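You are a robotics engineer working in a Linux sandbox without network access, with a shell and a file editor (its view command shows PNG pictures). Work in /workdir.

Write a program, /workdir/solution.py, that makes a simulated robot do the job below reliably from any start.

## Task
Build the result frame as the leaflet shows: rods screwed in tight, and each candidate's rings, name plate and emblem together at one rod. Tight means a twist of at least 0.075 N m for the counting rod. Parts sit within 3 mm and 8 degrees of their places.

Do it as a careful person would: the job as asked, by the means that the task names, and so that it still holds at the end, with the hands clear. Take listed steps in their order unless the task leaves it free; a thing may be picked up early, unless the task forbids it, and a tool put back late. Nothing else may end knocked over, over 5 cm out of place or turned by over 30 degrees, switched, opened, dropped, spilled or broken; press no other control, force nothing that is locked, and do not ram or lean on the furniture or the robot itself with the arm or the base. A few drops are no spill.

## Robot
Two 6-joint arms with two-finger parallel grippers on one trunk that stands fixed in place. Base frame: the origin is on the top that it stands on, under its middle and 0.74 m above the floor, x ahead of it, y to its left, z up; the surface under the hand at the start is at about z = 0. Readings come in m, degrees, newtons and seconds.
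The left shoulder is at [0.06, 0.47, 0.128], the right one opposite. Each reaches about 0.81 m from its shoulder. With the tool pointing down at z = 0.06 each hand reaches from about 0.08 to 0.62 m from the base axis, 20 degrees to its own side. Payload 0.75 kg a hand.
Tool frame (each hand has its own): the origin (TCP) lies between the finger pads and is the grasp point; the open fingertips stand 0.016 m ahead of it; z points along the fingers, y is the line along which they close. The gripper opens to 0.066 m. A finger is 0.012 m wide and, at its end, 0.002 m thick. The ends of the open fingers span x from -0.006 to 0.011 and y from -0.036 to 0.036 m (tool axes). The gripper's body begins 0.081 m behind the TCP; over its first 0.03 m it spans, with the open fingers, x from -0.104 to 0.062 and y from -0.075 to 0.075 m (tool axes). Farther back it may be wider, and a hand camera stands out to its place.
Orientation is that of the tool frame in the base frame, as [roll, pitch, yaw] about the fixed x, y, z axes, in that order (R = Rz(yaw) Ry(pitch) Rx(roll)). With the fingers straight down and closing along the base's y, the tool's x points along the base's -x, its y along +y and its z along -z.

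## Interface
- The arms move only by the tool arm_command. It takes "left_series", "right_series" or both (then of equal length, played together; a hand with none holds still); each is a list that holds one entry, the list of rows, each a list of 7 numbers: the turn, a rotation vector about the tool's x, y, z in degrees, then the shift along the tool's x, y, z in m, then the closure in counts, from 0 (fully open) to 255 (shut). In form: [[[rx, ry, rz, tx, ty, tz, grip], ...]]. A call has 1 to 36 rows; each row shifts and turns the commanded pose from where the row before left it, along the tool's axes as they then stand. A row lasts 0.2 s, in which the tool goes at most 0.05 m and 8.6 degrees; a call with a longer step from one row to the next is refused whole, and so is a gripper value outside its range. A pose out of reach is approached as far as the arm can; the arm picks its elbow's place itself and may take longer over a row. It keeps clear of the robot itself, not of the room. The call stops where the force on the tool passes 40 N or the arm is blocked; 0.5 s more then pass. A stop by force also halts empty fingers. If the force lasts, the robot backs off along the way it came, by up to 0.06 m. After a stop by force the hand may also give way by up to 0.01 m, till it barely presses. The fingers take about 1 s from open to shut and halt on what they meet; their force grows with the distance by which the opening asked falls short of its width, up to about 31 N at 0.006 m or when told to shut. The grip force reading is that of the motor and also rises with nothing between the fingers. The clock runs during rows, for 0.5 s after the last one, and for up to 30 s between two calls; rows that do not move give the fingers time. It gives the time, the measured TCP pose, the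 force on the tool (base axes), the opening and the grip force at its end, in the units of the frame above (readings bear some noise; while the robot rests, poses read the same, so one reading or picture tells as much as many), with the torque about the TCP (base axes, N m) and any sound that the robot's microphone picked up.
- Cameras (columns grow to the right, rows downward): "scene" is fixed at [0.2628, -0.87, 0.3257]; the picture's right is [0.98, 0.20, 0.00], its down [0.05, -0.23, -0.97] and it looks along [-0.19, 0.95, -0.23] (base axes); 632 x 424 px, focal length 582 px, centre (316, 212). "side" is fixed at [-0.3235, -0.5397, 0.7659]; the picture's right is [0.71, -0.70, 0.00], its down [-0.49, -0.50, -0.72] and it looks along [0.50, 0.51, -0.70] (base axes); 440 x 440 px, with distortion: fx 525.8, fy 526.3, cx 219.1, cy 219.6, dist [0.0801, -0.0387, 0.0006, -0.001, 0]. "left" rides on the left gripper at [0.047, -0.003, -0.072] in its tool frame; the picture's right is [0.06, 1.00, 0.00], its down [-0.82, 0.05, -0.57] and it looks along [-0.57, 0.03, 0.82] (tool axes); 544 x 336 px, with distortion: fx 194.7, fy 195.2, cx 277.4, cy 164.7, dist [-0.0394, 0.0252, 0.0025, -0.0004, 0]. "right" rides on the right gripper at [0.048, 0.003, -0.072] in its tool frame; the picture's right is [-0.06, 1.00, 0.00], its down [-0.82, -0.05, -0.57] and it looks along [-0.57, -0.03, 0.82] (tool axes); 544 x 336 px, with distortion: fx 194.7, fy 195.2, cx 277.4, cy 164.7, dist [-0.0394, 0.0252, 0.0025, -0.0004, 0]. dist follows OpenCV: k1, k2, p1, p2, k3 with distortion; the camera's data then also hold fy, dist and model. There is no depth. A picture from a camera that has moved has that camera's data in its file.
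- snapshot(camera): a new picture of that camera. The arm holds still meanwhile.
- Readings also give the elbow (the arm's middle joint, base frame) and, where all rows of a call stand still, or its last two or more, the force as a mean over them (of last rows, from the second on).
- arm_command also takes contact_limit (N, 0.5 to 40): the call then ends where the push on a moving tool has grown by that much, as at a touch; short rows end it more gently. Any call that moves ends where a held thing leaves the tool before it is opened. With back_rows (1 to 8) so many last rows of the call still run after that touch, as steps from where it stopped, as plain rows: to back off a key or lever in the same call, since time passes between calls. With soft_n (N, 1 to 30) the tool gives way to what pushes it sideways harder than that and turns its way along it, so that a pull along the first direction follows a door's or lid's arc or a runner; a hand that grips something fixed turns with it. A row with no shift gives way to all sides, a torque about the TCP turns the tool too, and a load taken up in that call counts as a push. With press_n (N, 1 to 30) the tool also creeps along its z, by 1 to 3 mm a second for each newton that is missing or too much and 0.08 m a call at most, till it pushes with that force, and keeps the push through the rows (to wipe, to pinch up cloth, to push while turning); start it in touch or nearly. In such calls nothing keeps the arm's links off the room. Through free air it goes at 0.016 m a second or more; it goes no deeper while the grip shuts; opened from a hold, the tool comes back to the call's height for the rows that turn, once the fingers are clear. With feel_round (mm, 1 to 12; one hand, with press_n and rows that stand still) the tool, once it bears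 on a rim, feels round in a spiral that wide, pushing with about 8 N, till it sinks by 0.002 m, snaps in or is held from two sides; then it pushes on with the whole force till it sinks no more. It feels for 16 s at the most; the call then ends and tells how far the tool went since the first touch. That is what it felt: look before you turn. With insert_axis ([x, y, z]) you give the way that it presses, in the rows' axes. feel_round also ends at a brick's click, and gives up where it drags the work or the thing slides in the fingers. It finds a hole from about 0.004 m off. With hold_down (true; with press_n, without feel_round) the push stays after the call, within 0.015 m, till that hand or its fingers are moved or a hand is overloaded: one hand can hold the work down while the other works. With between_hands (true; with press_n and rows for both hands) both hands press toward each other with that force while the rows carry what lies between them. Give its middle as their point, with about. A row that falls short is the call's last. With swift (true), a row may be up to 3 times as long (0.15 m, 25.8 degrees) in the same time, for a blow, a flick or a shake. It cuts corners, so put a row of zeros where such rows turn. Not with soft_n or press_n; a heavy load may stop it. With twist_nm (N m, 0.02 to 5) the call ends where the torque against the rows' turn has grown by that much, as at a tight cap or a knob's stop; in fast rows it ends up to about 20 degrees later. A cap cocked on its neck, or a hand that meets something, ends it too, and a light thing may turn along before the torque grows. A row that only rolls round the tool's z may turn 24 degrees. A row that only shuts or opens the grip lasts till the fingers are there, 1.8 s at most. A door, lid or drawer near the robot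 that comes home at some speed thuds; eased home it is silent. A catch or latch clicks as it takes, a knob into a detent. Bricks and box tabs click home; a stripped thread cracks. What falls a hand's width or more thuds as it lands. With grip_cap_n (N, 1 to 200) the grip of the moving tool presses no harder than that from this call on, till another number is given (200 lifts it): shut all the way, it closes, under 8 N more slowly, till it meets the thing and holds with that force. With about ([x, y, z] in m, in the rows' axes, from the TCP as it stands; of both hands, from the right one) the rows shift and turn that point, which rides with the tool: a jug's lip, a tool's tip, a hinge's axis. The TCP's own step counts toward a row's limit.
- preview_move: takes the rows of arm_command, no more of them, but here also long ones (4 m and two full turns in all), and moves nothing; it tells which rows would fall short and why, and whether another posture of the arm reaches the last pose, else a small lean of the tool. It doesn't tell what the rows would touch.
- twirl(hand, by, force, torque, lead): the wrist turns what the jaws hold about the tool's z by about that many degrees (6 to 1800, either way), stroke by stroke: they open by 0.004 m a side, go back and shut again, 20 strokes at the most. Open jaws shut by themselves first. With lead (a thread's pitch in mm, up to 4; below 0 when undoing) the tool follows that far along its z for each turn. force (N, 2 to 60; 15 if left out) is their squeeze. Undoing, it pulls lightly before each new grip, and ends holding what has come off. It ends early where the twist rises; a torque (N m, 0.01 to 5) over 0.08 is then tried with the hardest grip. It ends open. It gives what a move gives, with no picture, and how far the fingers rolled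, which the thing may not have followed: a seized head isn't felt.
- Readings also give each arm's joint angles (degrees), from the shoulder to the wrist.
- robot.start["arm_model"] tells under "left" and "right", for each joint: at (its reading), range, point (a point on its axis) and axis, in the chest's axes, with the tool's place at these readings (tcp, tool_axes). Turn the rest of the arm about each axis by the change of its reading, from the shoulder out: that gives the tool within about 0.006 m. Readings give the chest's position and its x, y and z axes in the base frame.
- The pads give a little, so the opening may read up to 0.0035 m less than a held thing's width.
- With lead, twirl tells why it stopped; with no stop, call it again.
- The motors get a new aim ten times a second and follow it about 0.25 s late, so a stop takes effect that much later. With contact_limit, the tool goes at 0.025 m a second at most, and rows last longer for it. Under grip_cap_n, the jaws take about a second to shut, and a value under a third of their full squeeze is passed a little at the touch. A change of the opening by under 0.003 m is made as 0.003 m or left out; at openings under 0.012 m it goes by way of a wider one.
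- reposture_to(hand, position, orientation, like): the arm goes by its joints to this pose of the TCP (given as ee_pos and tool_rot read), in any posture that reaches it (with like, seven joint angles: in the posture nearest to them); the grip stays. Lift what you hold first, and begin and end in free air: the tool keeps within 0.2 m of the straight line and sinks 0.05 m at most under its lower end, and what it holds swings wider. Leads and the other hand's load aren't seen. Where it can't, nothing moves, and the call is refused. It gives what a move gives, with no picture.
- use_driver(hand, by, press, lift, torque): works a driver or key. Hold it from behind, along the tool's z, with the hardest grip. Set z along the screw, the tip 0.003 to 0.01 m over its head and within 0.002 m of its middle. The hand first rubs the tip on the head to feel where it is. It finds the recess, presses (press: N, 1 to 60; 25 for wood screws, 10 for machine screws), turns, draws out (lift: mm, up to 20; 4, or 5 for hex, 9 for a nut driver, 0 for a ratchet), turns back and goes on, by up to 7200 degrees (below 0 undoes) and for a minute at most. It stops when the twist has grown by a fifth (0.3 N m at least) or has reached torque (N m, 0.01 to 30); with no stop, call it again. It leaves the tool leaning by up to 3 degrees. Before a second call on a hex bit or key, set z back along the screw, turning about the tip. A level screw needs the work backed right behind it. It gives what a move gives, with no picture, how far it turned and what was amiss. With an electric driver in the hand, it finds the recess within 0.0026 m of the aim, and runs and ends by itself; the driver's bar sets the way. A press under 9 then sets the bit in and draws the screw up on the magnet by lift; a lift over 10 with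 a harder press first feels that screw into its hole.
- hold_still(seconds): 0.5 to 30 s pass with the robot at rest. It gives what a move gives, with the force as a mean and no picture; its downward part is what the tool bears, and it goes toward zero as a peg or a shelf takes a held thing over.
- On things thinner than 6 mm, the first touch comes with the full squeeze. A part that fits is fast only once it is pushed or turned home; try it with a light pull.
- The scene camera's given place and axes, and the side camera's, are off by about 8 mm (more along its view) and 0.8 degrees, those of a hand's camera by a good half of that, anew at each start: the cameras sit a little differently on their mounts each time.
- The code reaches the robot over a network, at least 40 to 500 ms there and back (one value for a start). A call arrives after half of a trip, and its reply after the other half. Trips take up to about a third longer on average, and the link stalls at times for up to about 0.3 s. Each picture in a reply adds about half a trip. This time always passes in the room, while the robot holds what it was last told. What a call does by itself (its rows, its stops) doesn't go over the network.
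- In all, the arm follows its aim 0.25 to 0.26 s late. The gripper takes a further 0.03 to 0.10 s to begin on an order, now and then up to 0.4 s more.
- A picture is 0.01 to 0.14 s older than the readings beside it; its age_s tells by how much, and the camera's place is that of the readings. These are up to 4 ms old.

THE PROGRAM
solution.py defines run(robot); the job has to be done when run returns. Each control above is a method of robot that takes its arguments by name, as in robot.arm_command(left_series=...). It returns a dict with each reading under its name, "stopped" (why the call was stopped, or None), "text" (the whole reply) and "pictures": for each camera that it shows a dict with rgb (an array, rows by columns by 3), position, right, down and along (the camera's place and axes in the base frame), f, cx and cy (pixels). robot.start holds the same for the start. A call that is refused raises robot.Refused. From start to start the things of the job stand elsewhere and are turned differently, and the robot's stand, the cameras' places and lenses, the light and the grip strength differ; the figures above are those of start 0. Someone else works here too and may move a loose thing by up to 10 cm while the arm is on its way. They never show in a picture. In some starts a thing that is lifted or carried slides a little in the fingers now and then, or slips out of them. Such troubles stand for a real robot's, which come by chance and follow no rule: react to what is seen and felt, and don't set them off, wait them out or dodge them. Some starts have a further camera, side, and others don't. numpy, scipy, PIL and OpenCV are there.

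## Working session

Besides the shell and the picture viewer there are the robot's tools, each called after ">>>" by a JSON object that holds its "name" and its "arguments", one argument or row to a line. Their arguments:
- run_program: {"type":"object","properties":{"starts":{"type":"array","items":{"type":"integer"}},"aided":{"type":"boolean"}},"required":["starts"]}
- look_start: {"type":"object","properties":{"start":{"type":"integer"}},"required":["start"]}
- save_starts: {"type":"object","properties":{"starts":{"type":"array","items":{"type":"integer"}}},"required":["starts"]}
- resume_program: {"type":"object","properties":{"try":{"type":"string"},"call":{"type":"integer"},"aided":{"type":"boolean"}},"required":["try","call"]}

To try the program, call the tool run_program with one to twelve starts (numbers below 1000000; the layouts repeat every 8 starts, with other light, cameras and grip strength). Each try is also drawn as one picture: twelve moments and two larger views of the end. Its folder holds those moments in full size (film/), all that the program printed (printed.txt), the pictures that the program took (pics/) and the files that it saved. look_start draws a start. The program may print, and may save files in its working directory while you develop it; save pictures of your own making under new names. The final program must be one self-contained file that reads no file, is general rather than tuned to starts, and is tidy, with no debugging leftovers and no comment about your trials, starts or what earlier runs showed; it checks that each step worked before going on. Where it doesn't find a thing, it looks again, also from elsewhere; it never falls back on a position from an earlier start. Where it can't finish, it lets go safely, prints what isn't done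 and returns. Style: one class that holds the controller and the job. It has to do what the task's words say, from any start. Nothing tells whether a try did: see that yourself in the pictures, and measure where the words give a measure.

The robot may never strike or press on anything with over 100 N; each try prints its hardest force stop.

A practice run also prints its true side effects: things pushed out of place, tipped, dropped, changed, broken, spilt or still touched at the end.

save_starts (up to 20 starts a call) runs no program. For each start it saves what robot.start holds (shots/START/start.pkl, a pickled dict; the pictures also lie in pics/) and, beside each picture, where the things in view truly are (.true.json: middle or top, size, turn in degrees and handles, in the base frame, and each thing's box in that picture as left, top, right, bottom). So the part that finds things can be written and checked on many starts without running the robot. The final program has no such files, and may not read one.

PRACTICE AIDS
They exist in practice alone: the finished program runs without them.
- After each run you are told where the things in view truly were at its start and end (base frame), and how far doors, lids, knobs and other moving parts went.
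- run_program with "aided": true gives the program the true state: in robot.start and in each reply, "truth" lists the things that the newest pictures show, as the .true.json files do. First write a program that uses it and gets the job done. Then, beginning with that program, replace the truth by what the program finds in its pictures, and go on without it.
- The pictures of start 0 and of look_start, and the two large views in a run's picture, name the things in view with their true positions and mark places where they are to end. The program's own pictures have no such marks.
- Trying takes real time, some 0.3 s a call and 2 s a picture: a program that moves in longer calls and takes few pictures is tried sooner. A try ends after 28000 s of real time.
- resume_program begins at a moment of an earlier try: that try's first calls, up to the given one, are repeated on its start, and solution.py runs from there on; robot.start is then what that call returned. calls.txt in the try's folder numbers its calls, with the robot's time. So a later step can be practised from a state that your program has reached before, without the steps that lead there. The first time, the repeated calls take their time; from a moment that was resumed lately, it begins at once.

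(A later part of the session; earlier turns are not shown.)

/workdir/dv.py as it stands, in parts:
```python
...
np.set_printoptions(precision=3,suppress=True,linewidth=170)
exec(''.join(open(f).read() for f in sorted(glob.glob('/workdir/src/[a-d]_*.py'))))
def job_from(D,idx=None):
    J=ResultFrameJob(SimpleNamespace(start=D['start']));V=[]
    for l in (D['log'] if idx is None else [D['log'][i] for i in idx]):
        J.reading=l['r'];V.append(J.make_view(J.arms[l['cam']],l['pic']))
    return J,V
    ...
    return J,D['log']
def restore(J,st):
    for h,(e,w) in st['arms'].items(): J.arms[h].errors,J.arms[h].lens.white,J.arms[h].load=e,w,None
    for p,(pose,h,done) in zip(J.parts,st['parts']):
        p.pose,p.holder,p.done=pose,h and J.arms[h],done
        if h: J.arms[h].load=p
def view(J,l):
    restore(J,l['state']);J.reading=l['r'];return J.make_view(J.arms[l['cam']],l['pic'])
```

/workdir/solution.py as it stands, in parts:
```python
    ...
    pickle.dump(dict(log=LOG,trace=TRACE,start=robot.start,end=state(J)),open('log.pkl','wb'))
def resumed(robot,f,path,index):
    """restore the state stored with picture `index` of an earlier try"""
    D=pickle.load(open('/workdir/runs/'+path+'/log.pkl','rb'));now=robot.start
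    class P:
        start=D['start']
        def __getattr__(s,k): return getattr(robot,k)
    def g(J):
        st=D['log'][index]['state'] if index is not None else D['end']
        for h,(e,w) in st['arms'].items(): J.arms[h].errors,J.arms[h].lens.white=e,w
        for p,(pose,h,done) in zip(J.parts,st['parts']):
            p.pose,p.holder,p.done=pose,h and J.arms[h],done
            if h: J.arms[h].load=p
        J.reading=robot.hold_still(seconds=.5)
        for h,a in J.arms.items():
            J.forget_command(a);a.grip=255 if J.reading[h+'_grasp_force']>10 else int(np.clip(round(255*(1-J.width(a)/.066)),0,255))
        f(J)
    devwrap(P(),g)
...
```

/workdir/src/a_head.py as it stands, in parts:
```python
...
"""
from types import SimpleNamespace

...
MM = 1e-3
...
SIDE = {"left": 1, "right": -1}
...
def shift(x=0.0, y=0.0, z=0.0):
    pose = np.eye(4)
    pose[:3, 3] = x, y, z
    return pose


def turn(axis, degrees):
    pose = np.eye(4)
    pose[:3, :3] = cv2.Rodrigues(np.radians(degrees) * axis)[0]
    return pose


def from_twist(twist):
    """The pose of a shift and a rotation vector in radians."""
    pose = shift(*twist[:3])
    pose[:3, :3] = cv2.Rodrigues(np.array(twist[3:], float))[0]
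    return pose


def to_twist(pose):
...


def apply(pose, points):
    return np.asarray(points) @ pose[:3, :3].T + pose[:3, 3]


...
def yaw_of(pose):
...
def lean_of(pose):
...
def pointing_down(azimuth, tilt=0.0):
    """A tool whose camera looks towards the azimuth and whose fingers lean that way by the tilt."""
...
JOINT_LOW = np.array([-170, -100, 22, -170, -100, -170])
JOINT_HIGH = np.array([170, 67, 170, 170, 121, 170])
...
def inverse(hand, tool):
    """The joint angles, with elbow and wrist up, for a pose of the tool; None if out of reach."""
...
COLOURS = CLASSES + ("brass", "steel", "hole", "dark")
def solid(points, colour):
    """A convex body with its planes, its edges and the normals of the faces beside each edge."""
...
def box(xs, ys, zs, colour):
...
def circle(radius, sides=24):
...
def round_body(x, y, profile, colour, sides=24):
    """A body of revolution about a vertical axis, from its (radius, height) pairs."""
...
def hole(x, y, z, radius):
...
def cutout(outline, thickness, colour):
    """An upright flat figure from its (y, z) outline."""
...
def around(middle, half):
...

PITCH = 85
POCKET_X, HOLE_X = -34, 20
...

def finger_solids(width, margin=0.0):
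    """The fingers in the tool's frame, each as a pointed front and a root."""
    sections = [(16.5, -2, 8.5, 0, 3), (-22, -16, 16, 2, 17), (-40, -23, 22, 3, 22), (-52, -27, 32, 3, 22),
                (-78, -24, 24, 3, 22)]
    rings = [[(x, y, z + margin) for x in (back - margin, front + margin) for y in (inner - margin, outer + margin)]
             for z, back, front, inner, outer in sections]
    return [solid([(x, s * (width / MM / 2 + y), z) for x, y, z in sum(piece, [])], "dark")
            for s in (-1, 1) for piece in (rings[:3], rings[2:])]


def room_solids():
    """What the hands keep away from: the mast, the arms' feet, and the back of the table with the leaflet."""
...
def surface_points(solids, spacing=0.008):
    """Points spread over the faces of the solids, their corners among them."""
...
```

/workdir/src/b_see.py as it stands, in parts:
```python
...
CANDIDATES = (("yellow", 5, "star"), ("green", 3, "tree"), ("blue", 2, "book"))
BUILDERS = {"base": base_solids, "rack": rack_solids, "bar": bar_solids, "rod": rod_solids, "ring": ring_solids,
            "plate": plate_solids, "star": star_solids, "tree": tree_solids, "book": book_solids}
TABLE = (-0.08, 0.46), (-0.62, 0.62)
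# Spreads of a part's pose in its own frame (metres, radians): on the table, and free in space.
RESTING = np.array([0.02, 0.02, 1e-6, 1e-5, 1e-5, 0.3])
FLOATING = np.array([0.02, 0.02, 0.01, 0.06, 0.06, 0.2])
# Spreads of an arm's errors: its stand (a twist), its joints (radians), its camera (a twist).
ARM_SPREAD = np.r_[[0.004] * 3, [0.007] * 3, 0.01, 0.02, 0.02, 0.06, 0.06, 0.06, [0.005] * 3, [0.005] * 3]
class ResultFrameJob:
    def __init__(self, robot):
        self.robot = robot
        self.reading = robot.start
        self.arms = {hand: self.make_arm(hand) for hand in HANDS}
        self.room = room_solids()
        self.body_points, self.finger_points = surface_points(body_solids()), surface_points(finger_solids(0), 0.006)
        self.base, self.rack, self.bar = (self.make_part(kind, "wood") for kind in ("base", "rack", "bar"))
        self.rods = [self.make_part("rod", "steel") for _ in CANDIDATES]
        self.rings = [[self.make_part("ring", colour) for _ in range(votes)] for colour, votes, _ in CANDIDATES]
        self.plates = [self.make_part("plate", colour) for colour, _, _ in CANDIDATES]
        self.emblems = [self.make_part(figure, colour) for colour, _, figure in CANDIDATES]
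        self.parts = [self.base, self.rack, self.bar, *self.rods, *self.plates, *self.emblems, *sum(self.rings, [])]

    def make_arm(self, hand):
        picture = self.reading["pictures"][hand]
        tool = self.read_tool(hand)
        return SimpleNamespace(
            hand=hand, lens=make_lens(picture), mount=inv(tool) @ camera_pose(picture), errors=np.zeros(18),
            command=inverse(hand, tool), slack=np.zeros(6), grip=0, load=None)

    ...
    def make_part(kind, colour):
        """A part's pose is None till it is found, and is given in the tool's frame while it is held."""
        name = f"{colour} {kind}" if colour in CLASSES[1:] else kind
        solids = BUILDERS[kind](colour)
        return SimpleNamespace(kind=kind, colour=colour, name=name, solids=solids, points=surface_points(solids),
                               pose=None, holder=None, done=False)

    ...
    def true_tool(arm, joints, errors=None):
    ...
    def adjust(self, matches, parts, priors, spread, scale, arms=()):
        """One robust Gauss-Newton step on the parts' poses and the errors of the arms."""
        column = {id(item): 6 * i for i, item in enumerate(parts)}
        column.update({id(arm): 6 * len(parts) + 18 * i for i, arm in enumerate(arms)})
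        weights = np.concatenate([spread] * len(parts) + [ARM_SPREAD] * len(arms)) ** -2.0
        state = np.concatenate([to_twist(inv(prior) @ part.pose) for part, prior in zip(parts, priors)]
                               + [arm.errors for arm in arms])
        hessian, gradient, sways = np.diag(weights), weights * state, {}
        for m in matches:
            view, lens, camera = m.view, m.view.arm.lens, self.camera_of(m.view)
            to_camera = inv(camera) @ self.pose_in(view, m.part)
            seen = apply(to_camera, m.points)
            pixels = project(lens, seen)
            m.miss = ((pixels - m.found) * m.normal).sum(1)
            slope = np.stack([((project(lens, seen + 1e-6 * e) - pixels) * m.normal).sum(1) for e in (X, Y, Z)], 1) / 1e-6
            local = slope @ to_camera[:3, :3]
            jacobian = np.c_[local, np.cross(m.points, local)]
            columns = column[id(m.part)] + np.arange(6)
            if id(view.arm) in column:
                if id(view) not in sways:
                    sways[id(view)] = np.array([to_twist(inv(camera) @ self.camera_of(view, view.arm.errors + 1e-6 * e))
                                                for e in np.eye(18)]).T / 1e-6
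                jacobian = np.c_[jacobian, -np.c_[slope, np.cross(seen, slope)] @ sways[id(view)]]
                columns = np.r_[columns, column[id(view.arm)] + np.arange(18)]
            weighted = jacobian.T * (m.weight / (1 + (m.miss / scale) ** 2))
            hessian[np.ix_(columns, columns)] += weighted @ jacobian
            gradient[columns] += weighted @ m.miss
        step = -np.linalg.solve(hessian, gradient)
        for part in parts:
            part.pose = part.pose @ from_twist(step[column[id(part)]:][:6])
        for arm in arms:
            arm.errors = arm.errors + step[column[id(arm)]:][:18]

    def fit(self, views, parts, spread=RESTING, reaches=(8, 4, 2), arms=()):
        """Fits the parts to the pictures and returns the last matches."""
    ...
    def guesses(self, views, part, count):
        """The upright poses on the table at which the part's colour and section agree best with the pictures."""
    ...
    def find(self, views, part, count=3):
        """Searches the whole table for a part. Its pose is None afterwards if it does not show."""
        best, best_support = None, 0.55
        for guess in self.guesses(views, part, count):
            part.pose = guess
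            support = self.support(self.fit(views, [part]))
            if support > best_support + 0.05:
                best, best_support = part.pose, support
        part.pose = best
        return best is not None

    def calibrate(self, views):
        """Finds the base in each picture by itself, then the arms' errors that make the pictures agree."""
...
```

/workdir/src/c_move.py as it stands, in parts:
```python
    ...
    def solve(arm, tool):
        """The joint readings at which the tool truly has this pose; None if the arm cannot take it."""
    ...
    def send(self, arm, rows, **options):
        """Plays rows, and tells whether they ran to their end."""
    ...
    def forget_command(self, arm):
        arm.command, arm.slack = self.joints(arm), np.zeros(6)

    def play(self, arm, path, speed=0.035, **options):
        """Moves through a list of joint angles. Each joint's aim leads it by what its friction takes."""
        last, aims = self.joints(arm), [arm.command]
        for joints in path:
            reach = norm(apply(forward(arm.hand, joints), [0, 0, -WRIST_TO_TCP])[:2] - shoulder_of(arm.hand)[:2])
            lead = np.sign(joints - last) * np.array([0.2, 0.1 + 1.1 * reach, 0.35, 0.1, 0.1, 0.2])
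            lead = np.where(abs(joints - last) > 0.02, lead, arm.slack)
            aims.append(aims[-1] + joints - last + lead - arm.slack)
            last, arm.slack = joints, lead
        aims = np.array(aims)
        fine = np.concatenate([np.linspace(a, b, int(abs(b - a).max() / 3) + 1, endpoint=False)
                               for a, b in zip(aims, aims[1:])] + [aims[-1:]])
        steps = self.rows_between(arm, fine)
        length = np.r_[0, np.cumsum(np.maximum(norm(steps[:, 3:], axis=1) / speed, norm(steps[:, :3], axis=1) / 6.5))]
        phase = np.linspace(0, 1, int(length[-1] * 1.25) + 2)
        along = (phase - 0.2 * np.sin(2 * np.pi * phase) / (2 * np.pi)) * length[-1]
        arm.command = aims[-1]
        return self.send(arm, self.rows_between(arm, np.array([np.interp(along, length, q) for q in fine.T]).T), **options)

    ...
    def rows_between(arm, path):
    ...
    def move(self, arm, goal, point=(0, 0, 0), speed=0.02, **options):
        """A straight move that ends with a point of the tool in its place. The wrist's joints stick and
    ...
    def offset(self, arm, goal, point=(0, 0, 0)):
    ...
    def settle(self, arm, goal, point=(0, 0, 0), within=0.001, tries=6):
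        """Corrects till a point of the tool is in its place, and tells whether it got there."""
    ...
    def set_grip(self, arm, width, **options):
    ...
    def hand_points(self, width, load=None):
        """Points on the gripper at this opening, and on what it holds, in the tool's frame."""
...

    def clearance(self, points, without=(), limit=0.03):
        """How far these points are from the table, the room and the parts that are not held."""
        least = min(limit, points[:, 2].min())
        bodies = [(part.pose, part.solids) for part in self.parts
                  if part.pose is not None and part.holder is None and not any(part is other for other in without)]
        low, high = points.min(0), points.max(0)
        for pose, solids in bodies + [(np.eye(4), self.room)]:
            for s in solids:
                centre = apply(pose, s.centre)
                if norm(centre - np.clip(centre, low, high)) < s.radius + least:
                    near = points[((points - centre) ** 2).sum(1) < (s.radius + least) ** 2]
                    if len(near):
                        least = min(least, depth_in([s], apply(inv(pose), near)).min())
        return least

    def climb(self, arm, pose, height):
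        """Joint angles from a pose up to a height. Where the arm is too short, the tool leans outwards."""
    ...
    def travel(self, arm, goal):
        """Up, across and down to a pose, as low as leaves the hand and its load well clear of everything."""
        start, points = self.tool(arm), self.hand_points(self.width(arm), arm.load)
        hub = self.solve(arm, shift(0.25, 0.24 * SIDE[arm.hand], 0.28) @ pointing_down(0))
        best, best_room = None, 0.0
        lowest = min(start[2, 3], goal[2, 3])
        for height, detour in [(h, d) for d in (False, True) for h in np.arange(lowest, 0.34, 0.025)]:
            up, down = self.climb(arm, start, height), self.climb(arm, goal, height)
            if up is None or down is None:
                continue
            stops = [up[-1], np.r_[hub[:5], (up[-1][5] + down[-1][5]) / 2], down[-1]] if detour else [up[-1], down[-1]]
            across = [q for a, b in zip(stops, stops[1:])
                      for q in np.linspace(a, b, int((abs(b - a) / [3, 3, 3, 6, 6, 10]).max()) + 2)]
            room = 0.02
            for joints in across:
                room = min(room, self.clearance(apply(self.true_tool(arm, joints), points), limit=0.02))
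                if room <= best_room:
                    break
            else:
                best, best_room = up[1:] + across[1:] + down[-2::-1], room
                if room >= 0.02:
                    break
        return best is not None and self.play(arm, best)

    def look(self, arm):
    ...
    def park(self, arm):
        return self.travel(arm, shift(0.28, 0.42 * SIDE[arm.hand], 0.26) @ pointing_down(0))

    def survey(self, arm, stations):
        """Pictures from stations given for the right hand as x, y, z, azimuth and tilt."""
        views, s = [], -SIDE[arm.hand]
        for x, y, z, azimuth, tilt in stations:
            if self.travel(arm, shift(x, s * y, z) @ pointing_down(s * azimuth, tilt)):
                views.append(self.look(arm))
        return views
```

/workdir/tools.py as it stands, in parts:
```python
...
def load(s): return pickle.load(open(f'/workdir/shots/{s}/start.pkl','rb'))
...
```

```bash
cd /workdir && python - <<'EOF'
import re
def sub(f,a,b,n=1):
    s=open(f).read();assert s.count(a)>=1,(f,a);open(f,'w').write(s.replace(a,b) if n==0 else s.replace(a,b,n))
A,B,C='src/a_head.py','src/b_see.py','src/c_move.py'
s=open(A).read()
i,j=s.index('PITCH = 85'),s.index('def finger_solids')
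s=s[:i]+'''def moved(solids, pose):
    return [solid(apply(pose, s.points) / MM, COLOURS[s.colour]) for s in solids]


PITCH = 85
POCKET_X, HOLE_X = -34, 20
BASE_TOP, POCKET_DEPTH = 30, 8
RACK_TOP, RACK_PITCH, RACK_FLOOR = 40, 60, 6
ROD_LENGTH, STUD_LENGTH, THREAD_LENGTH = 106, 10, 6
RING_HEIGHT, BAR_HEIGHT, SOCKET_DEPTH, PEG_HEIGHT = 16, 18, 10, 12


def base_solids(colour):
    solids = [box(around(0, 55), around(0, 140), (16, BASE_TOP), colour),
              box(around(0, 55), around(0, 140), (0, 16), "dark")]
    rim = BASE_TOP, BASE_TOP + POCKET_DEPTH
    for y in (-PITCH, 0, PITCH):
        solids.append(hole(HOLE_X, y, BASE_TOP, 3.4))
        for s in (-1, 1):
            solids.append(box(around(POCKET_X + s * 9.35, 1.15), around(y, 31.5), rim, "brass"))
            solids.append(box(around(POCKET_X, 10.5), around(y + s * 30.35, 1.15), rim, "brass"))
    return solids


def rack_solids(colour):
    return [box(around(0, 30), around(0, 90), (0, RACK_TOP), colour)]


def bar_solids(colour):
    return [box(around(0, 16), around(0, 110), (0, BAR_HEIGHT), colour)] + [
        box(around(0, 4), around(y, 4), (BAR_HEIGHT, BAR_HEIGHT + PEG_HEIGHT), "steel") for y in (-PITCH, 0, PITCH)]


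def rod_solids(colour):
    return [round_body(0, 0, [(6, 0), (6, ROD_LENGTH - 1.4), (4.7, ROD_LENGTH)], colour, 16),
            round_body(0, 0, [(1.8, -STUD_LENGTH), (2.8, 2 - STUD_LENGTH), (2.8, 0)], colour, 12)]


def ring_solids(colour):
    return [round_body(0, 0, [(21, 0), (21, RING_HEIGHT)], colour), hole(0, 0, RING_HEIGHT, 6.6)]


def plate_solids(colour):
    return [box(around(0, 7), around(0, 28), (0, 30), colour)]


def emblem_foot(colour):
    return [box(around(0, 12), around(0, 12), (0, 18), colour), box(around(0, 4), around(0, 4), (18, 32), colour)]


def star_solids(colour):
    def corner(radius, degrees):
        return radius * np.sin(np.radians(degrees)), 39 + radius * np.cos(np.radians(degrees))
    return emblem_foot(colour) + [
        cutout([corner(0, 0), corner(10.6, a - 36), corner(24, a), corner(10.6, a + 36)], 8, colour)
        for a in range(0, 360, 72)]


def tree_solids(colour):
    return emblem_foot(colour) + [cutout(circle(17.2) + [0, 44.8], 8, colour)]


def book_solids(colour):
    return emblem_foot(colour) + [
        cutout([(0, 23), (s * 21.5, 28.5), (s * 21.5, 56), (0, 49)], 8, colour) for s in (-1, 1)]


'''+s[j:]
open(A,'w').write(s)

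s=open(B).read()
i,j=s.index('BUILDERS = '),s.index('TABLE = ')
s=s[:i]+'''ROUND, TWOFOLD = range(0, 360, 15), (0, 180)
# For each kind of part: its shape, the turns that leave it the same, its grips (height, direction and
# width), and how far it goes down from its first touch to its seat.
KINDS = {"base": (base_solids, (0,), [], 0),
         "rack": (rack_solids, TWOFOLD, [], 0),
         "rod": (rod_solids, ROUND, [(50, 0, 12)], STUD_LENGTH - THREAD_LENGTH),
         "ring": (ring_solids, ROUND, [(9.5, 0, 42)], None),
         "plate": (plate_solids, TWOFOLD, [(22, 0, 14)], POCKET_DEPTH),
         "bar": (bar_solids, TWOFOLD, [(10, 0, 32)], SOCKET_DEPTH),
         "star": (star_solids, TWOFOLD, [(10, 0, 24)], PEG_HEIGHT),
         "tree": (tree_solids, TWOFOLD, [(10, 0, 24)], PEG_HEIGHT),
         "book": (book_solids, TWOFOLD, [(10, 0, 24)], PEG_HEIGHT)}
PAD = np.array([0.002, 0.0, 0.0105])
'''+s[j:]
open(B,'w').write(s)
sub(B,'''# Spreads of a part's pose in its own frame (metres, radians): on the table, and free in space.
RESTING = np.array([0.02, 0.02, 1e-6, 1e-5, 1e-5, 0.3])
FLOATING = np.array([0.02, 0.02, 0.01, 0.06, 0.06, 0.2])
''','''# Spreads of a part's pose (metres, radians): on the table, free in space, seen again, and in the fingers.
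RESTING = np.array([0.02, 0.02, 1e-6, 1e-5, 1e-5, 0.3])
FLOATING = np.array([0.02, 0.02, 0.01, 0.06, 0.06, 0.2])
REVISITED = np.array([0.002, 0.002, 0.0002, 0.0005, 0.0005, 0.02])
HELD = np.array([0.001, 0.0002, 0.0005, 0.003, 0.02, 0.003])
''')
sub(B,'''command=inverse(hand, tool), slack=np.zeros(6), grip=0, load=None)''','''command=inverse(hand, tool), expected=inverse(hand, tool), slack=np.zeros(6), grip=0, load=None, parked=False)''')
sub(B,'''        solids = BUILDERS[kind](colour)
        return SimpleNamespace(kind=kind, colour=colour, name=name, solids=solids, points=surface_points(solids),
                               pose=None, holder=None, done=False)''','''        shape, turns, grips, entry = KINDS[kind]
        solids = shape(colour)
        return SimpleNamespace(kind=kind, colour=colour, name=name, solids=solids, points=surface_points(solids),
                               turns=turns, grips=grips, entry=entry, pose=None, holder=None, done=False)''')
# perturbation frame: the tool for a held part, otherwise level axes at the part's origin
sub(B,'''        state = np.concatenate([to_twist(inv(prior) @ part.pose) for part, prior in zip(parts, priors)]
''','''        pivots = {id(part): np.eye(4) if part.holder else shift(*prior[:3, 3]) for part, prior in zip(parts, priors)}
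        state = np.concatenate([to_twist(inv(pivots[id(part)]) @ part.pose @ inv(prior) @ pivots[id(part)])
                                for part, prior in zip(parts, priors)]
''')
sub(B,'''            local = slope @ to_camera[:3, :3]
            jacobian = np.c_[local, np.cross(m.points, local)]
''','''            to_pivot = inv(pivots[id(m.part)]) @ m.part.pose
            local = slope @ to_camera[:3, :3] @ to_pivot[:3, :3].T
            jacobian = np.c_[local, np.cross(apply(to_pivot, m.points), local)]
''')
sub(B,'''            part.pose = part.pose @ from_twist(step[column[id(part)]:][:6])''','''            part.pose = pivots[id(part)] @ from_twist(step[column[id(part)]:][:6]) @ inv(pivots[id(part)]) @ part.pose''')
sub(B,'''        for guess in self.guesses(views, part, count):
            part.pose = guess
''','''        quarters = (0, 90) if part in self.emblems else (0,)
        for guess in [pose @ turn(Z, angle) for pose in self.guesses(views, part, count) for angle in quarters]:
            part.pose = guess
''')
sub(B,'''        quarters = (0, 90) if part in self.emblems else (0,)''','''        quarters = (0, 90) if part.kind in FIGURES else (0,)''')
sub(B,'''ROUND, TWOFOLD =''','''FIGURES = [figure for _, _, figure in CANDIDATES]
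ROUND, TWOFOLD =''')
sub(B,'''                best, best_support = part.pose, support
''','''                best, best_support = part.pose, support
            if support > 0.85:
                break
''')
sub(C,'''        arm.command, arm.slack = self.joints(arm), np.zeros(6)
''','''        arm.command, arm.expected, arm.slack = self.joints(arm), self.joints(arm), np.zeros(6)

    def relax(self, arm):
        """Takes the aim back to where the arm is, so that it neither presses nor creeps."""
        aim = arm.command - arm.slack + self.joints(arm) - arm.expected
        rows = self.rows_between(arm, np.linspace(arm.command, aim, 3))
        arm.command, arm.expected, arm.slack = aim, self.joints(arm), np.zeros(6)
        self.send(arm, rows)

    def roll(self, arm, angle):
        """Turns the wrist about the fingers' axis and returns the twist that it then reads."""
        count, change = int(abs(angle) / 22) + 1, -SIDE[arm.hand] * angle * np.eye(6)[5]
        arm.command, arm.expected = arm.command + change, arm.expected + change
        self.send(arm, [[0, 0, angle / count, 0, 0, 0]] * count)
        return self.reading[arm.hand + "_moment"][2]
''')
sub(C,'''        arm.command = aims[-1]
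''','''        arm.command, arm.expected, arm.parked = aims[-1], last, False
''')
sub(C,'''                room = min(room, self.clearance(apply(self.true_tool(arm, joints), points), limit=0.02))
''','''                swept = apply(self.true_tool(arm, joints), points)
                room = min(room, self.clearance(swept, limit=0.02), swept[:, 2].min() - 0.06)
''')
sub(C,'''        return self.travel(arm, shift(0.28, 0.42 * SIDE[arm.hand], 0.26) @ pointing_down(0))
''','''        arm.parked = arm.parked or self.travel(arm, shift(0.28, 0.42 * SIDE[arm.hand], 0.26) @ pointing_down(0))

    def make_way(self, arm):
        self.park(self.arms["left" if arm.hand == "right" else "right"])
''')
sub(C,'''        views, s = [], -SIDE[arm.hand]
''','''        views, s = [], -SIDE[arm.hand]
        self.make_way(arm)
''')
EOF
cat > src/d_job.py <<'EOF'

    # ------------------------------------------------------------ keeping track of the parts

    def take_stock(self):
        """Surveys the table with both hands, calibrates them and finds the parts."""
        views = [view for arm in self.arms.values() for view in self.survey(arm, STATIONS)]
        if not self.calibrate(views):
            return False
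        for part in self.parts:
            if part.pose is None and part.kind != "rod":
                self.find(views, part)
        self.fit(views, [part for part in self.parts if part.pose is not None], RESTING, (3, 2), list(self.arms.values()))
        self.fill_rack()
        return True

    def fill_rack(self):
        for k, rod in enumerate(self.rods):
            if not rod.done and rod.holder is None:
                rod.pose = self.rack.pose @ shift(0, (1 - k) * RACK_PITCH * MM, (RACK_FLOOR + STUD_LENGTH) * MM)

    def confirm(self, view, part, spread=REVISITED):
        """Refines a part's pose in a close picture, and tells whether it is about where it was."""
        before = part.pose
        if part is self.base or part is self.rack:
            part.pose = shift(*before[:2, 3]) @ turn(Z, yaw_of(before))
        if self.support(self.fit([view], [part], spread, (12, 7, 4, 2))) > 0.5:
            return True
        part.pose = before
        return False

    def search(self, part, views=()):
        """Finds a part that is not where it was: in the last picture, or else all over the table."""
        views, side = list(views), np.sign(part.pose[1, 3]) if part.pose is not None else 1
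        rounds = [(arm, [station]) for arm in sorted(self.arms.values(), key=lambda arm: -side * SIDE[arm.hand])
                  for station in STATIONS]
        for arm, stations in rounds:
            if len(views) > 1 and self.find(views, part):
                return True
            views += self.survey(arm, stations)
        return self.find(views, part)

    # ------------------------------------------------------------ planning a grip

    def grasps(self, part):
        """The ways to take a part: the tool's pose in the part's frame, its tilt and the width."""
        for (height, direction, width), angle, tilt in product(part.grips, part.turns, TILTS):
            grip = part.pose @ shift(0, 0, height * MM) @ turn(Z, direction + angle)
            if abs(grip[2, 0]) < 0.3:
                tool = shift(*grip[:3, 3]) @ pointing_down(yaw_of(grip) - 90, tilt) @ shift(*-PAD)
                tool[2, 3] += max(0, 0.0035 - apply(tool, self.finger_points)[:, 2].min())
                yield SimpleNamespace(pose=inv(part.pose) @ tool, tilt=tilt, width=width * MM,
                                      middle=np.array([0, 0, height * MM]), across=turn(Z, direction + angle)[:3, 0])

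    def merit(self, arm, tool, width, rise, part):
        """How well an arm can come straight down to a pose from so high; None if it cannot."""
        joints = [self.solve(arm, shift(0, 0, z) @ tool) for z in (0, rise)]
        if any(q is None for q in joints):
            return None
        points = self.hand_points(width)
        room = min(self.clearance(apply(shift(0, 0, z) @ tool, points), [part], 0.012, table=False)
                   for z in np.linspace(0, rise, 3))
        slack = np.minimum(np.min(joints, axis=0) - JOINT_LOW, JOINT_HIGH - np.max(joints, axis=0))
        cramped = np.maximum(0, [10, 10, 25, 10, 15, 20] - slack).sum()
        return None if room < -0.001 else 10 * np.sqrt(max(room, 0) / 0.012) - 0.15 * cramped - 0.02 * abs(joints[0][3])

    def plan(self, part, seat):
        """The best arm and grasp to bring a part to a seat, and the turn with which it arrives."""
        best, arrivals = None, {}
        for arm, grasp in product(self.arms.values(), self.grasps(part)):
            tool = part.pose @ grasp.pose
            if any(arm is other and norm(to_twist(inv(tool) @ pose)) < 0.3 for other, pose in self.failed):
                continue
            start = self.merit(arm, tool, self.opening(grasp), self.approach(part, tool), part)
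            if start is None:
                continue
            for angle in part.turns:
                end = seat @ turn(Z, angle) @ grasp.pose
                key = arm.hand, (np.round(end, 3) + 0.0).tobytes()
                if key not in arrivals:
                    arrivals[key] = self.merit(arm, end, grasp.width + RELEASE, self.entry(part, seat) + HOVER, part)
                if arrivals[key] is not None:
                    swing = abs(self.solve(arm, tool)[5] - self.solve(arm, end)[5])
                    score = start + arrivals[key] - 0.06 * abs(grasp.tilt - 10 * (part.kind == "rod")) - 0.004 * swing
                    if best is None or score > best.score:
                        best = SimpleNamespace(arm=arm, grasp=grasp, turn=turn(Z, angle), score=score)
        return best

    @staticmethod
    def opening(grasp):
        return min(grasp.width + 0.02, 0.066)

    def approach(self, part, tool):
        """How far above its grasp the fingers clear the part's top."""
        return apply(part.pose, part.points)[:, 2].max() - apply(tool, self.finger_points)[:, 2].min() + 0.02

    def entry(self, part, seat):
        """How far above its seat a part meets what takes it."""
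        if part.kind == "ring":
            return self.base.pose[2, 3] + (BASE_TOP + ROD_LENGTH) * MM - seat[2, 3]
        return part.entry * MM

    # ------------------------------------------------------------ handling a part

    def holds(self, arm, grasp):
        return abs(self.width(arm) - grasp.width + 0.0015) < 0.003

    def pick(self, arm, part, grasp):
        """Looks at a part from above, takes it and lifts it. Tells whether it is in the hand."""
        stand = self.rack if part.kind == "rod" else part
        tool = part.pose @ grasp.pose
        rise = self.approach(part, tool)
        self.make_way(arm)
        self.set_grip(arm, self.opening(grasp))
        above = shift(0, 0, rise) @ tool
        if not self.travel(arm, above) or not self.settle(arm, above, within=0.004, tries=2):
            self.failed.append((arm, tool))
            return False
        view = self.look(arm)
        if not self.confirm(view, stand):
            self.search(stand, [view])
            return False
        if stand is self.rack:
            self.fill_rack()
        tool = part.pose @ grasp.pose
        self.move(arm, shift(0, 0, rise / 2) @ tool, PAD)
        self.move(arm, shift(0, 0, 0.004) @ tool, PAD)
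        self.settle(arm, tool, PAD, within=0.0012, tries=4)
        self.relax(arm)
        found = inv(self.tool(arm)) @ part.pose
        self.set_grip(arm, 0)
        if self.holds(arm, grasp):
            part.pose, part.holder, arm.load = self.clasped(found, grasp), arm, part
        else:
            self.set_grip(arm, self.opening(grasp))
        self.move(arm, shift(0, 0, 0.05 if stand is self.rack else 0.03) @ self.tool(arm))
        return arm.load is part

    @staticmethod
    def clasped(pose, grasp):
        """A part's pose in the tool's frame once the fingers have squared and centred it."""
        middle, across = apply(pose, grasp.middle), pose[:3, :3] @ grasp.across
        squared = from_twist(np.r_[middle * [1, 0, 1], np.cross(across, Y * np.sign(across[1]))])
        return squared @ shift(*-middle) @ pose

    def press(self, arm, part, target, depth):
        """Lowers the held part from just above a pose to so far below it. Returns how far it got."""
        tip = apply(part.pose, [0, 0, part.points[:, 2].min()])
        goal = target @ inv(part.pose)
        self.settle(arm, shift(0, 0, 0.004) @ goal, tip, within=0.0006, tries=7)
        self.move(arm, shift(0, 0, -depth) @ goal, tip, speed=0.004)
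        sunk = -self.offset(arm, goal, tip)[2]
        self.relax(arm)
        return sunk

    def insert(self, arm, part, place, grasp):
        """Brings the held part to its place on the base and lowers it in, feeling whether it goes."""
        entry = self.entry(part, self.base.pose @ place)
        surface = 0.0
        for attempt, aside in enumerate(NEARBY):
            above = shift(0, 0, entry + HOVER) @ self.base.pose @ place @ inv(part.pose)
            (self.move if attempt else self.travel)(arm, above)
            view = self.look(arm)
            if not self.holds(arm, grasp):
                return False
            self.confirm(view, part, HELD)
            self.confirm(view, self.base)
            mouth = shift(*aside, entry) @ self.base.pose @ place
            if part.kind == "rod" and not attempt:
                surface = self.press(arm, part, mouth @ shift(0, 0.008), 0.006)
                self.move(arm, shift(0, 0, 0.005) @ self.tool(arm))
            if self.press(arm, part, mouth, surface + 0.007) > surface + min(entry, 0.007) / 2:
                return self.lower(arm, part, self.base.pose @ place)
        return False

    def lower(self, arm, part, seat):
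        """Takes a part that has entered down to its seat; a ring as far as the rod lets the hand come."""
        goal, tip = seat @ inv(part.pose), part.pose[:3, 3]
        if part.kind == "ring":
            points = self.hand_points(self.width(arm))
            while self.clearance(apply(goal, points), table=False) < 0.002:
                goal = shift(0, 0, 0.002) @ goal
        if self.offset(arm, goal, tip)[2] > 0.012:
            self.move(arm, shift(0, 0, 0.008) @ goal, tip, speed=0.012)
        self.move(arm, shift(0, 0, -0.002) @ goal, tip, speed=0.004)
        self.relax(arm)
        return True

    def release(self, arm, grasp):
        """Opens the fingers a little and draws them up clear of the part."""
        part, tool = arm.load, self.tool(arm)
        part.pose, part.holder, arm.load = tool @ part.pose, None, None
        self.set_grip(arm, grasp.width + RELEASE)
        top = max(apply(part.pose, part.points)[:, 2].max(), (BASE_TOP + ROD_LENGTH) * MM)
        rise = top - apply(tool, self.finger_points)[:, 2].min() + 0.015
        self.play(arm, self.climb(arm, tool, tool[2, 3] + rise), speed=0.02)
        self.set_grip(arm, 0.066)

    def is_seated(self, arm, part, place):
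        """Looks whether a part sits in its place on the base."""
        view = self.look(arm)
        part.pose = self.base.pose @ place
        self.confirm(view, self.base)
        part.pose = self.base.pose @ place
        seen = self.confirm(view, part, FLOATING / 10)
        off = inv(self.base.pose @ place) @ part.pose
        return seen and norm(off[:3, 3]) < 0.003 and lean_of(off) < 5

    def put_in(self, part, place):
        """Takes a part from where it is to its place on the base, trying again where that fails."""
        self.failed = []
        for _ in range(6):
            if part.pose is None and not self.search(part):
                return False
            plan = self.plan(part, self.base.pose @ place)
            if plan is None:
                return False
            arm, turned = plan.arm, place @ plan.turn
            if not self.pick(arm, part, plan.grasp):
                continue
            if not self.insert(arm, part, turned, plan.grasp):
                return False
            self.release(arm, plan.grasp)
            return self.is_seated(arm, part, turned) or True
        return False

    def attach(self, part, place):
        """From now on a part counts as a piece of the base."""
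        self.base.solids = self.base.solids + moved(part.solids, place)
        part.pose, part.done = None, True

    # ------------------------------------------------------------ screwing a rod in

    def grip_rod(self, arm, rod, place, azimuth, inset):
        """Grips a standing rod from above, this far from the wrist's axis."""
        def goal():
            return self.base.pose @ place @ shift(0, 0, 0.08) @ pointing_down(azimuth) @ shift(-inset)
        self.settle(arm, goal(), within=0.002, tries=2)
        self.confirm(self.look(arm), self.base)
        rod.pose = self.base.pose @ place @ shift(0, 0, THREAD_LENGTH / 2 * MM)
        self.settle(arm, goal(), within=0.0008, tries=4)
        self.relax(arm)
        return self.set_grip(arm, 0) > 0.007

    def screw(self, rod, place):
        """Turns a rod in stroke by stroke till the twist rises, then tightens it till the fingers slip."""
        stand = self.base.pose @ place
        arm = self.arms["left" if stand[1, 3] > 0.05 else "right"]
        self.make_way(arm)
        self.set_grip(arm, 0.028)
        upright = stand @ shift(0, 0, 0.08) @ pointing_down(0)
        first = (-SIDE[arm.hand] * self.solve(arm, upright)[5] + 150)
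        start = stand @ shift(0, 0, 0.08) @ pointing_down(first)
        self.travel(arm, shift(0, 0, 0.07) @ start)
        loose, seated = [], False
        for stroke in range(16):
            if not self.grip_rod(arm, rod, place, first, 0.001):
                return False
            turned = 0
            while turned < 300 and not seated:
                twist, turned = self.roll(arm, 30), turned + 30
                if stroke and twist > np.median(loose) + 0.05:
                    seated = np.mean([self.roll(arm, 5) for _ in range(3)]) > np.median(loose) + 0.05
                    turned += 15
                else:
                    loose.append(twist)
            self.set_grip(arm, 0.028)
            self.roll(arm, -turned)
            if seated:
                break
        twists = []
        for _ in range(5 * seated):
            self.grip_rod(arm, rod, place, first, 0.0025)
            twists.append(np.mean([self.roll(arm, 6) for _ in range(4)]) - np.median(loose))
            self.set_grip(arm, 0.028)
            self.roll(arm, -24)
            if len(twists) > 1 and np.mean(twists[-2:]) > TIGHT:
                break
        self.note("screw", stroke, turned, np.median(loose), np.std(loose), np.round(twists, 3))
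        self.move(arm, shift(0, 0, 0.06) @ self.tool(arm))
        return seated

    # ------------------------------------------------------------ the steps

    def steps(self):
        """The leaflet's steps in their order: each part with its place on the base."""
        def place(x, k, z):
            return shift(x * MM, (1 - k) * PITCH * MM, (BASE_TOP + z) * MM)
        bar = ROD_LENGTH - SOCKET_DEPTH
        return ([(rod, place(HOLE_X, k, 0)) for k, rod in enumerate(self.rods)]
                + [(ring, place(HOLE_X, k, n * RING_HEIGHT)) for k in range(3) for n, ring in enumerate(self.rings[k])]
                + [(plate, place(POCKET_X, k, 0)) for k, plate in enumerate(self.plates)]
                + [(self.bar, place(HOLE_X, 1, bar))]
                + [(emblem, place(HOLE_X, k, bar + BAR_HEIGHT)) for k, emblem in enumerate(self.emblems)])

    def fit_part(self, part, place):
        if part.kind == "rod":
            done = self.put_in(part, place @ shift(0, 0, THREAD_LENGTH * MM)) and self.screw(part, place)
        else:
            done = self.put_in(part, place)
        if done:
            self.attach(part, place)
        return done

    def build(self):
        if self.take_stock():
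            for part, place in self.steps():
                if not self.fit_part(part, place):
                    break
        for arm in self.arms.values():
            self.park(arm)
EOF
python - <<'EOF'
def sub(f,a,b,n=1):
    s=open(f).read();assert s.count(a)>=1,(f,a);open(f,'w').write(s.replace(a,b) if n==0 else s.replace(a,b,n))
A,B,C=['/workdir/src/'+x for x in('a_head.py','b_see.py','c_move.py')]
sub(A,'from types import','from itertools import product\nfrom types import')
sub(B,'''TABLE = ''','''TILTS = (0, 10, 20, 30, 40, -15, -30)
HOVER, RELEASE = 0.02, 0.008
NEARBY = [(0, 0), (0, 0)] + [(r * np.cos(a), r * np.sin(a)) for r, a in zip(np.linspace(0.0012, 0.003, 8), np.arange(8) * 2.4)]
TIGHT = 0.075
# Where the right hand looks over the table from: x, y, z, azimuth and tilt. The left hand mirrors it.
STATIONS = [(0.25, -0.22, 0.25, 0, 4), (0.20, -0.20, 0.25, 0, -12), (0.15, -0.22, 0.25, 0, -28), (0.18, -0.14, 0.25, 90, -15),
            (0.20, -0.04, 0.20, 170, -8), (0.19, 0.0, 0.18, 90, 20), (0.17, -0.03, 0.18, 20, -5)]
TABLE = ''')
sub(B,'''        self.room = room_solids()
''','''        self.room = room_solids()
        self.failed = []
''')
sub(C,'''    def clearance(self, points, without=(), limit=0.03):
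        """How far these points are from the table, the room and the parts that are not held."""
        least = min(limit, points[:, 2].min())
''','''    def clearance(self, points, without=(), limit=0.03, table=True):
        """How far these points are from the room and from the parts that are not held."""
        least = limit
''')
sub(C,', limit=0.03, table=True)',', limit=0.03)')
sub('/workdir/src/d_job.py',', table=False','',0)
EOF
cat > devrun.py <<'EOF'

# ======== dev harness
import pickle,time,traceback
np.set_printoptions(precision=1,suppress=True,linewidth=200)
LOG=[];TRACE=[];MARKS=[];T0=time.process_time();CALLS=[0]
def note(*a):
    print(*[round(x,3) if isinstance(x,float) else x for x in a],file=open('notes.txt','a'))
def state(J):
    return dict(parts=[(p.pose,p.holder and p.holder.hand,p.done) for p in J.parts],arms={h:(a.errors,a.lens.white) for h,a in J.arms.items()},
                extra={k:getattr(J,k) for k in KEEP if hasattr(J,k)})
KEEP=('faces','racked')
def mm(p): t=to_twist(p);return np.r_[t[:3]*1e3,np.degrees(t[3:])]
class Counting:
    def __init__(s,r,start=None): s.r=r;s.start=start or r.start;s.Refused=r.Refused
    def __getattr__(s,k):
        f=getattr(s.r,k)
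        def g(**kw):
            CALLS[0]+=1;r=f(**kw)
            snd=[l for l in r.get('text','').split('\n') if 'sound' in l or 'heard' in l or 'reach' in l or 'clear' in l]
            if r.get('stopped') or snd: note('  !!',CALLS[0],r.get('stopped') or '',' '.join(snd)[:200])
            return r
        return g
class Dev(ResultFrameJob):
    tag=''
    def note(s,*a): note('  ',*a)
    def make_view(s,arm,pic):
        LOG.append(dict(tag=s.tag,cam=arm.hand,pic={**pic,'rgb':cv2.imencode('.png',pic['rgb'])[1]},r={k:v for k,v in s.reading.items() if k not in('pictures','text')},state=state(s),call=CALLS[0]))
        return super().make_view(arm,pic)
    def play(s,arm,path,*a,**k):
        q0,c0,s0=s.joints(arm),arm.command,arm.slack;r=super().play(arm,path,*a,**k)
        TRACE.append((arm.hand,q0,c0,s0,path[-1],arm.command,arm.slack,s.joints(arm),r,len(path)));return r
    def support(s,M):
        s.last=super().support(M);return s.last
    def confirm(s,view,part,*a,**k):
        b=part.pose;r=super().confirm(view,part,*a,**k)
        d=mm(part.pose@inv(b)) if part.holder else np.r_[(part.pose-b)[:3,3]*1e3,mm(part.pose@inv(b))[3:]]
        if not(s.quiet and r and norm(d[:3])<2.5): note(f'    #{len(LOG)-1}',part.kind+'*'*bool(part.holder),'' if r else 'FAIL',f'{s.last:.2f}',d)
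        return r
    quiet=False
    def screw(s,*a):
        s.quiet=True;r=super().screw(*a);s.quiet=False;return r
    def plan(s,part,seat):
        t=time.process_time();p=super().plan(part,seat)
        if p is None: note('  no plan')
        else: note('  plan',p.arm.hand,'tilt',p.grasp.tilt,'az',round(yaw_of(part.pose@p.grasp.pose@turn(Y,180))),round(yaw_of(seat@p.turn@p.grasp.pose@turn(Y,180))),'score',round(p.score,1),'at',part.pose[:3,3]*1e3,'cpu',round(time.process_time()-t,1))
        return p
    def press(s,arm,part,target,depth):
        n=len(TRACE);r=super().press(arm,part,target,depth);tip=apply(part.pose,[0,0,part.points[:,2].min()]);g=target@inv(part.pose)
        note('    press',round(r*1e3,1),'of',round(depth*1e3,1),'n',len(TRACE)-n-1,'before',(apply(s.true_tool(arm,TRACE[-1][1]),tip)-apply(g,tip))*1e3,'after',s.offset(arm,g,tip)*1e3,'w',round(s.width(arm)*1e3,1));return r
    def lower(s,arm,part,seat):
        r=super().lower(arm,part,seat);note('    lowered',mm(inv(seat)@s.tool(arm)@part.pose),round(s.width(arm)*1e3,1));return r
    def pick(s,arm,part,grasp):
        r=super().pick(arm,part,grasp)
        if not r: note('    pick FAILED',s.width(arm))
        return r
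    def search(s,part,*a,**k):
        n=len(LOG);r=super().search(part,*a,**k);note('    SEARCH',part.name,r,len(LOG)-n,'pics',part.pose is not None and (part.pose[:3,3]*1e3,round(lean_of(part.pose))));return r
    def fit_part(s,part,place):
        MARKS.append(dict(call=CALLS[0],state=state(s),name=part.name));s.tag=part.name
        note(f'[{len(MARKS)-1}]',part.name,'call',CALLS[0],'t',round(s.reading['time']));r=super().fit_part(part,place)
        if not r: note('  NOT DONE',part.name)
        dump(s);return r
    def extra(s,cam):
        p=s.robot.snapshot(camera=cam)['pictures'][cam];cv2.imwrite(f'x{len(LOG):03d}_{s.tag}_{cam}.png',p['rgb'][:,:,::-1])
def dump(J): pickle.dump(dict(log=LOG,trace=TRACE,start=J.robot.start,end=state(J),marks=MARKS),open('log.pkl','wb'))
def devwrap(robot,f,start=None):
    J=Dev(Counting(robot,start))
    try: f(J)
    except Exception: note(traceback.format_exc());print(traceback.format_exc()[-600:])
    note('END done',sum(p.done for p in J.parts),'cpu',round(time.process_time()-T0,1),'sim',J.reading['time'],'pics',len(LOG));dump(J)
def load_state(J,st):
    for h,(e,w) in st['arms'].items(): J.arms[h].errors,J.arms[h].lens.white,J.arms[h].load=e,w,None
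    J.base.solids=base_solids('wood');places={id(p):pl for p,pl in J.steps()}
    for p,(pose,h,done) in zip(J.parts,st['parts']):
        p.pose,p.holder,p.done=pose,h and J.arms[h],done
        if h: J.arms[h].load=p
        if done: J.attach(p,places[id(p)])
    for k,v in st.get('extra',{}).items(): setattr(J,k,v)
def resumed(robot,f,path,mark):
    """restore the state stored at mark `mark` of an earlier try"""
    D=pickle.load(open('/workdir/runs/'+path+'/log.pkl','rb'))
    def g(J):
        m=D['marks'][mark];load_state(J,m['state']);CALLS[0]=m['call']
        J.reading=J.robot.hold_still(seconds=.5)
        for h,a in J.arms.items():
            J.forget_command(a);a.grip=255 if J.reading[h+'_grasp_force']>10 else int(np.clip(round(255*(1-J.width(a)/.066)),0,255))
        f(J)
    devwrap(robot,g,D['start'])
def rest(J):
    for part,place in J.steps():
        if not part.done and not J.fit_part(part,place): break
    for a in J.arms.values(): J.park(a)
EOF
echo 'def run(robot): devwrap(robot,lambda J:J.build())' > xfull.py
python - <<'EOF'
s=open('/workdir/dv.py').read()
i,j=s.index('def restore'),s.index('def view(J,l)')
d=open('/workdir/devrun.py').read();ls=d[d.index('def load_state'):d.index('def resumed')]
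open('/workdir/dv.py','w').write(s[:i]+ls+'restore=load_state\n'+s[j:])
EOF
cat > t9.py <<'EOF'
from dv import *
# offline: plans for all steps
for s in map(int,sys.argv[1:]):
    D=pickle.load(open(f'runs/006_start{s}/log.pkl','rb'));J,V=job_from(D);J.survey=lambda arm,st:[v for v in V if v.arm is arm]
    t=time.time();J.take_stock();print(s,'missing',[p.name for p in J.parts if p.pose is None],round(time.time()-t),'base',J.base.pose[:2,3]);o=[]
    for part,place in J.steps():
        t=time.time();seat=J.base.pose@place;p=J.plan(part,seat)
        o.append(f'{part.colour[0]}{part.kind[:2]}:'+('NONE' if p is None else f'{p.arm.hand[0]}{p.grasp.tilt}/{yaw_of(seat@p.turn@p.grasp.pose@turn(Y,180)):.0f}/{p.score:.0f}')+f'({time.time()-t:.0f})');J.attach(part,place)
    print(' '.join(o))
EOF
python t9.py 0 1 2 3
```

```text
0 missing [] 14 base [0.186 0.014]
sro:r10/76/19(1) sro:r10/-149/20(1) sro:r10/91/20(2) yri:l20/-74/14(1) yri:l10/-74/15(2) yri:l0/-14/16(2) yri:l0/-149/16(2) yri:l0/-149/16(1) gri:l20/-179/13(2) gri:l10/151/15(2) gri:l-15/-14/14(1) bri:l20/-119/12(1) bri:l20/-59/14(1) ypl:r30/91/8(0) gpl:r0/91/17(0) bpl:r-15/91/16(0) wba:l-15/91/11(0) yst:r20/91/13(0) gtr:r0/91/15(0) bbo:r0/91/15(0)
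1 missing [] 15 base [0.188 0.005]
sro:r10/87/20(1) sro:r10/-138/20(2) sro:r10/87/20(2) yri:l20/-78/14(2) yri:l10/-78/15(2) yri:l0/-138/16(2) yri:l0/-168/16(2) yri:l0/-153/16(1) gri:l20/177/13(2) gri:l10/147/15(1) gri:l10/147/15(1) bri:l20/-63/12(1) bri:l20/-63/14(1) ypl:r10/87/10(0) gpl:r0/87/17(0) bpl:r-15/87/17(0) wba:l0/-93/20(0) yst:r20/87/11(0) gtr:r0/87/15(0) bbo:r-15/87/12(0)
2 missing [] 15 base [0.125 0.036]
sro:r20/86/19(1) sro:r10/86/20(1) sro:r10/-139/20(1) yri:l20/-79/14(2) yri:l10/-79/15(2) yri:l0/26/16(2) yri:l0/-79/16(2) yri:l-15/-79/15(1) gri:l20/176/13(2) gri:l10/146/15(2) gri:l-15/-79/14(1) bri:l20/-4/13(1) bri:l10/-154/15(1) ypl:r10/86/9(0) gpl:r-15/86/15(0) bpl:NONE(0) wba:l0/-94/20(0) yst:r20/86/12(0) gtr:r30/86/6(0) bbo:r0/86/15(0)
3 missing [] 15 base [0.154 0.033]
sro:r20/81/19(1) sro:r10/96/20(1) sro:r10/81/20(2) yri:l20/-69/14(2) yri:l10/-54/15(2) yri:l0/-9/16(2) yri:l0/-159/16(2) yri:l0/-69/16(1) gri:l20/6/12(3) gri:l10/66/15(2) gri:l0/-69/15(1) bri:l20/6/13(2) bri:l10/-9/15(1) ypl:l40/-84/11(0) gpl:r-15/96/16(0) bpl:r0/96/17(0) wba:l0/-84/20(0) yst:l30/-84/11(0) gtr:r0/96/15(0) bbo:r-15/96/4(0)
```

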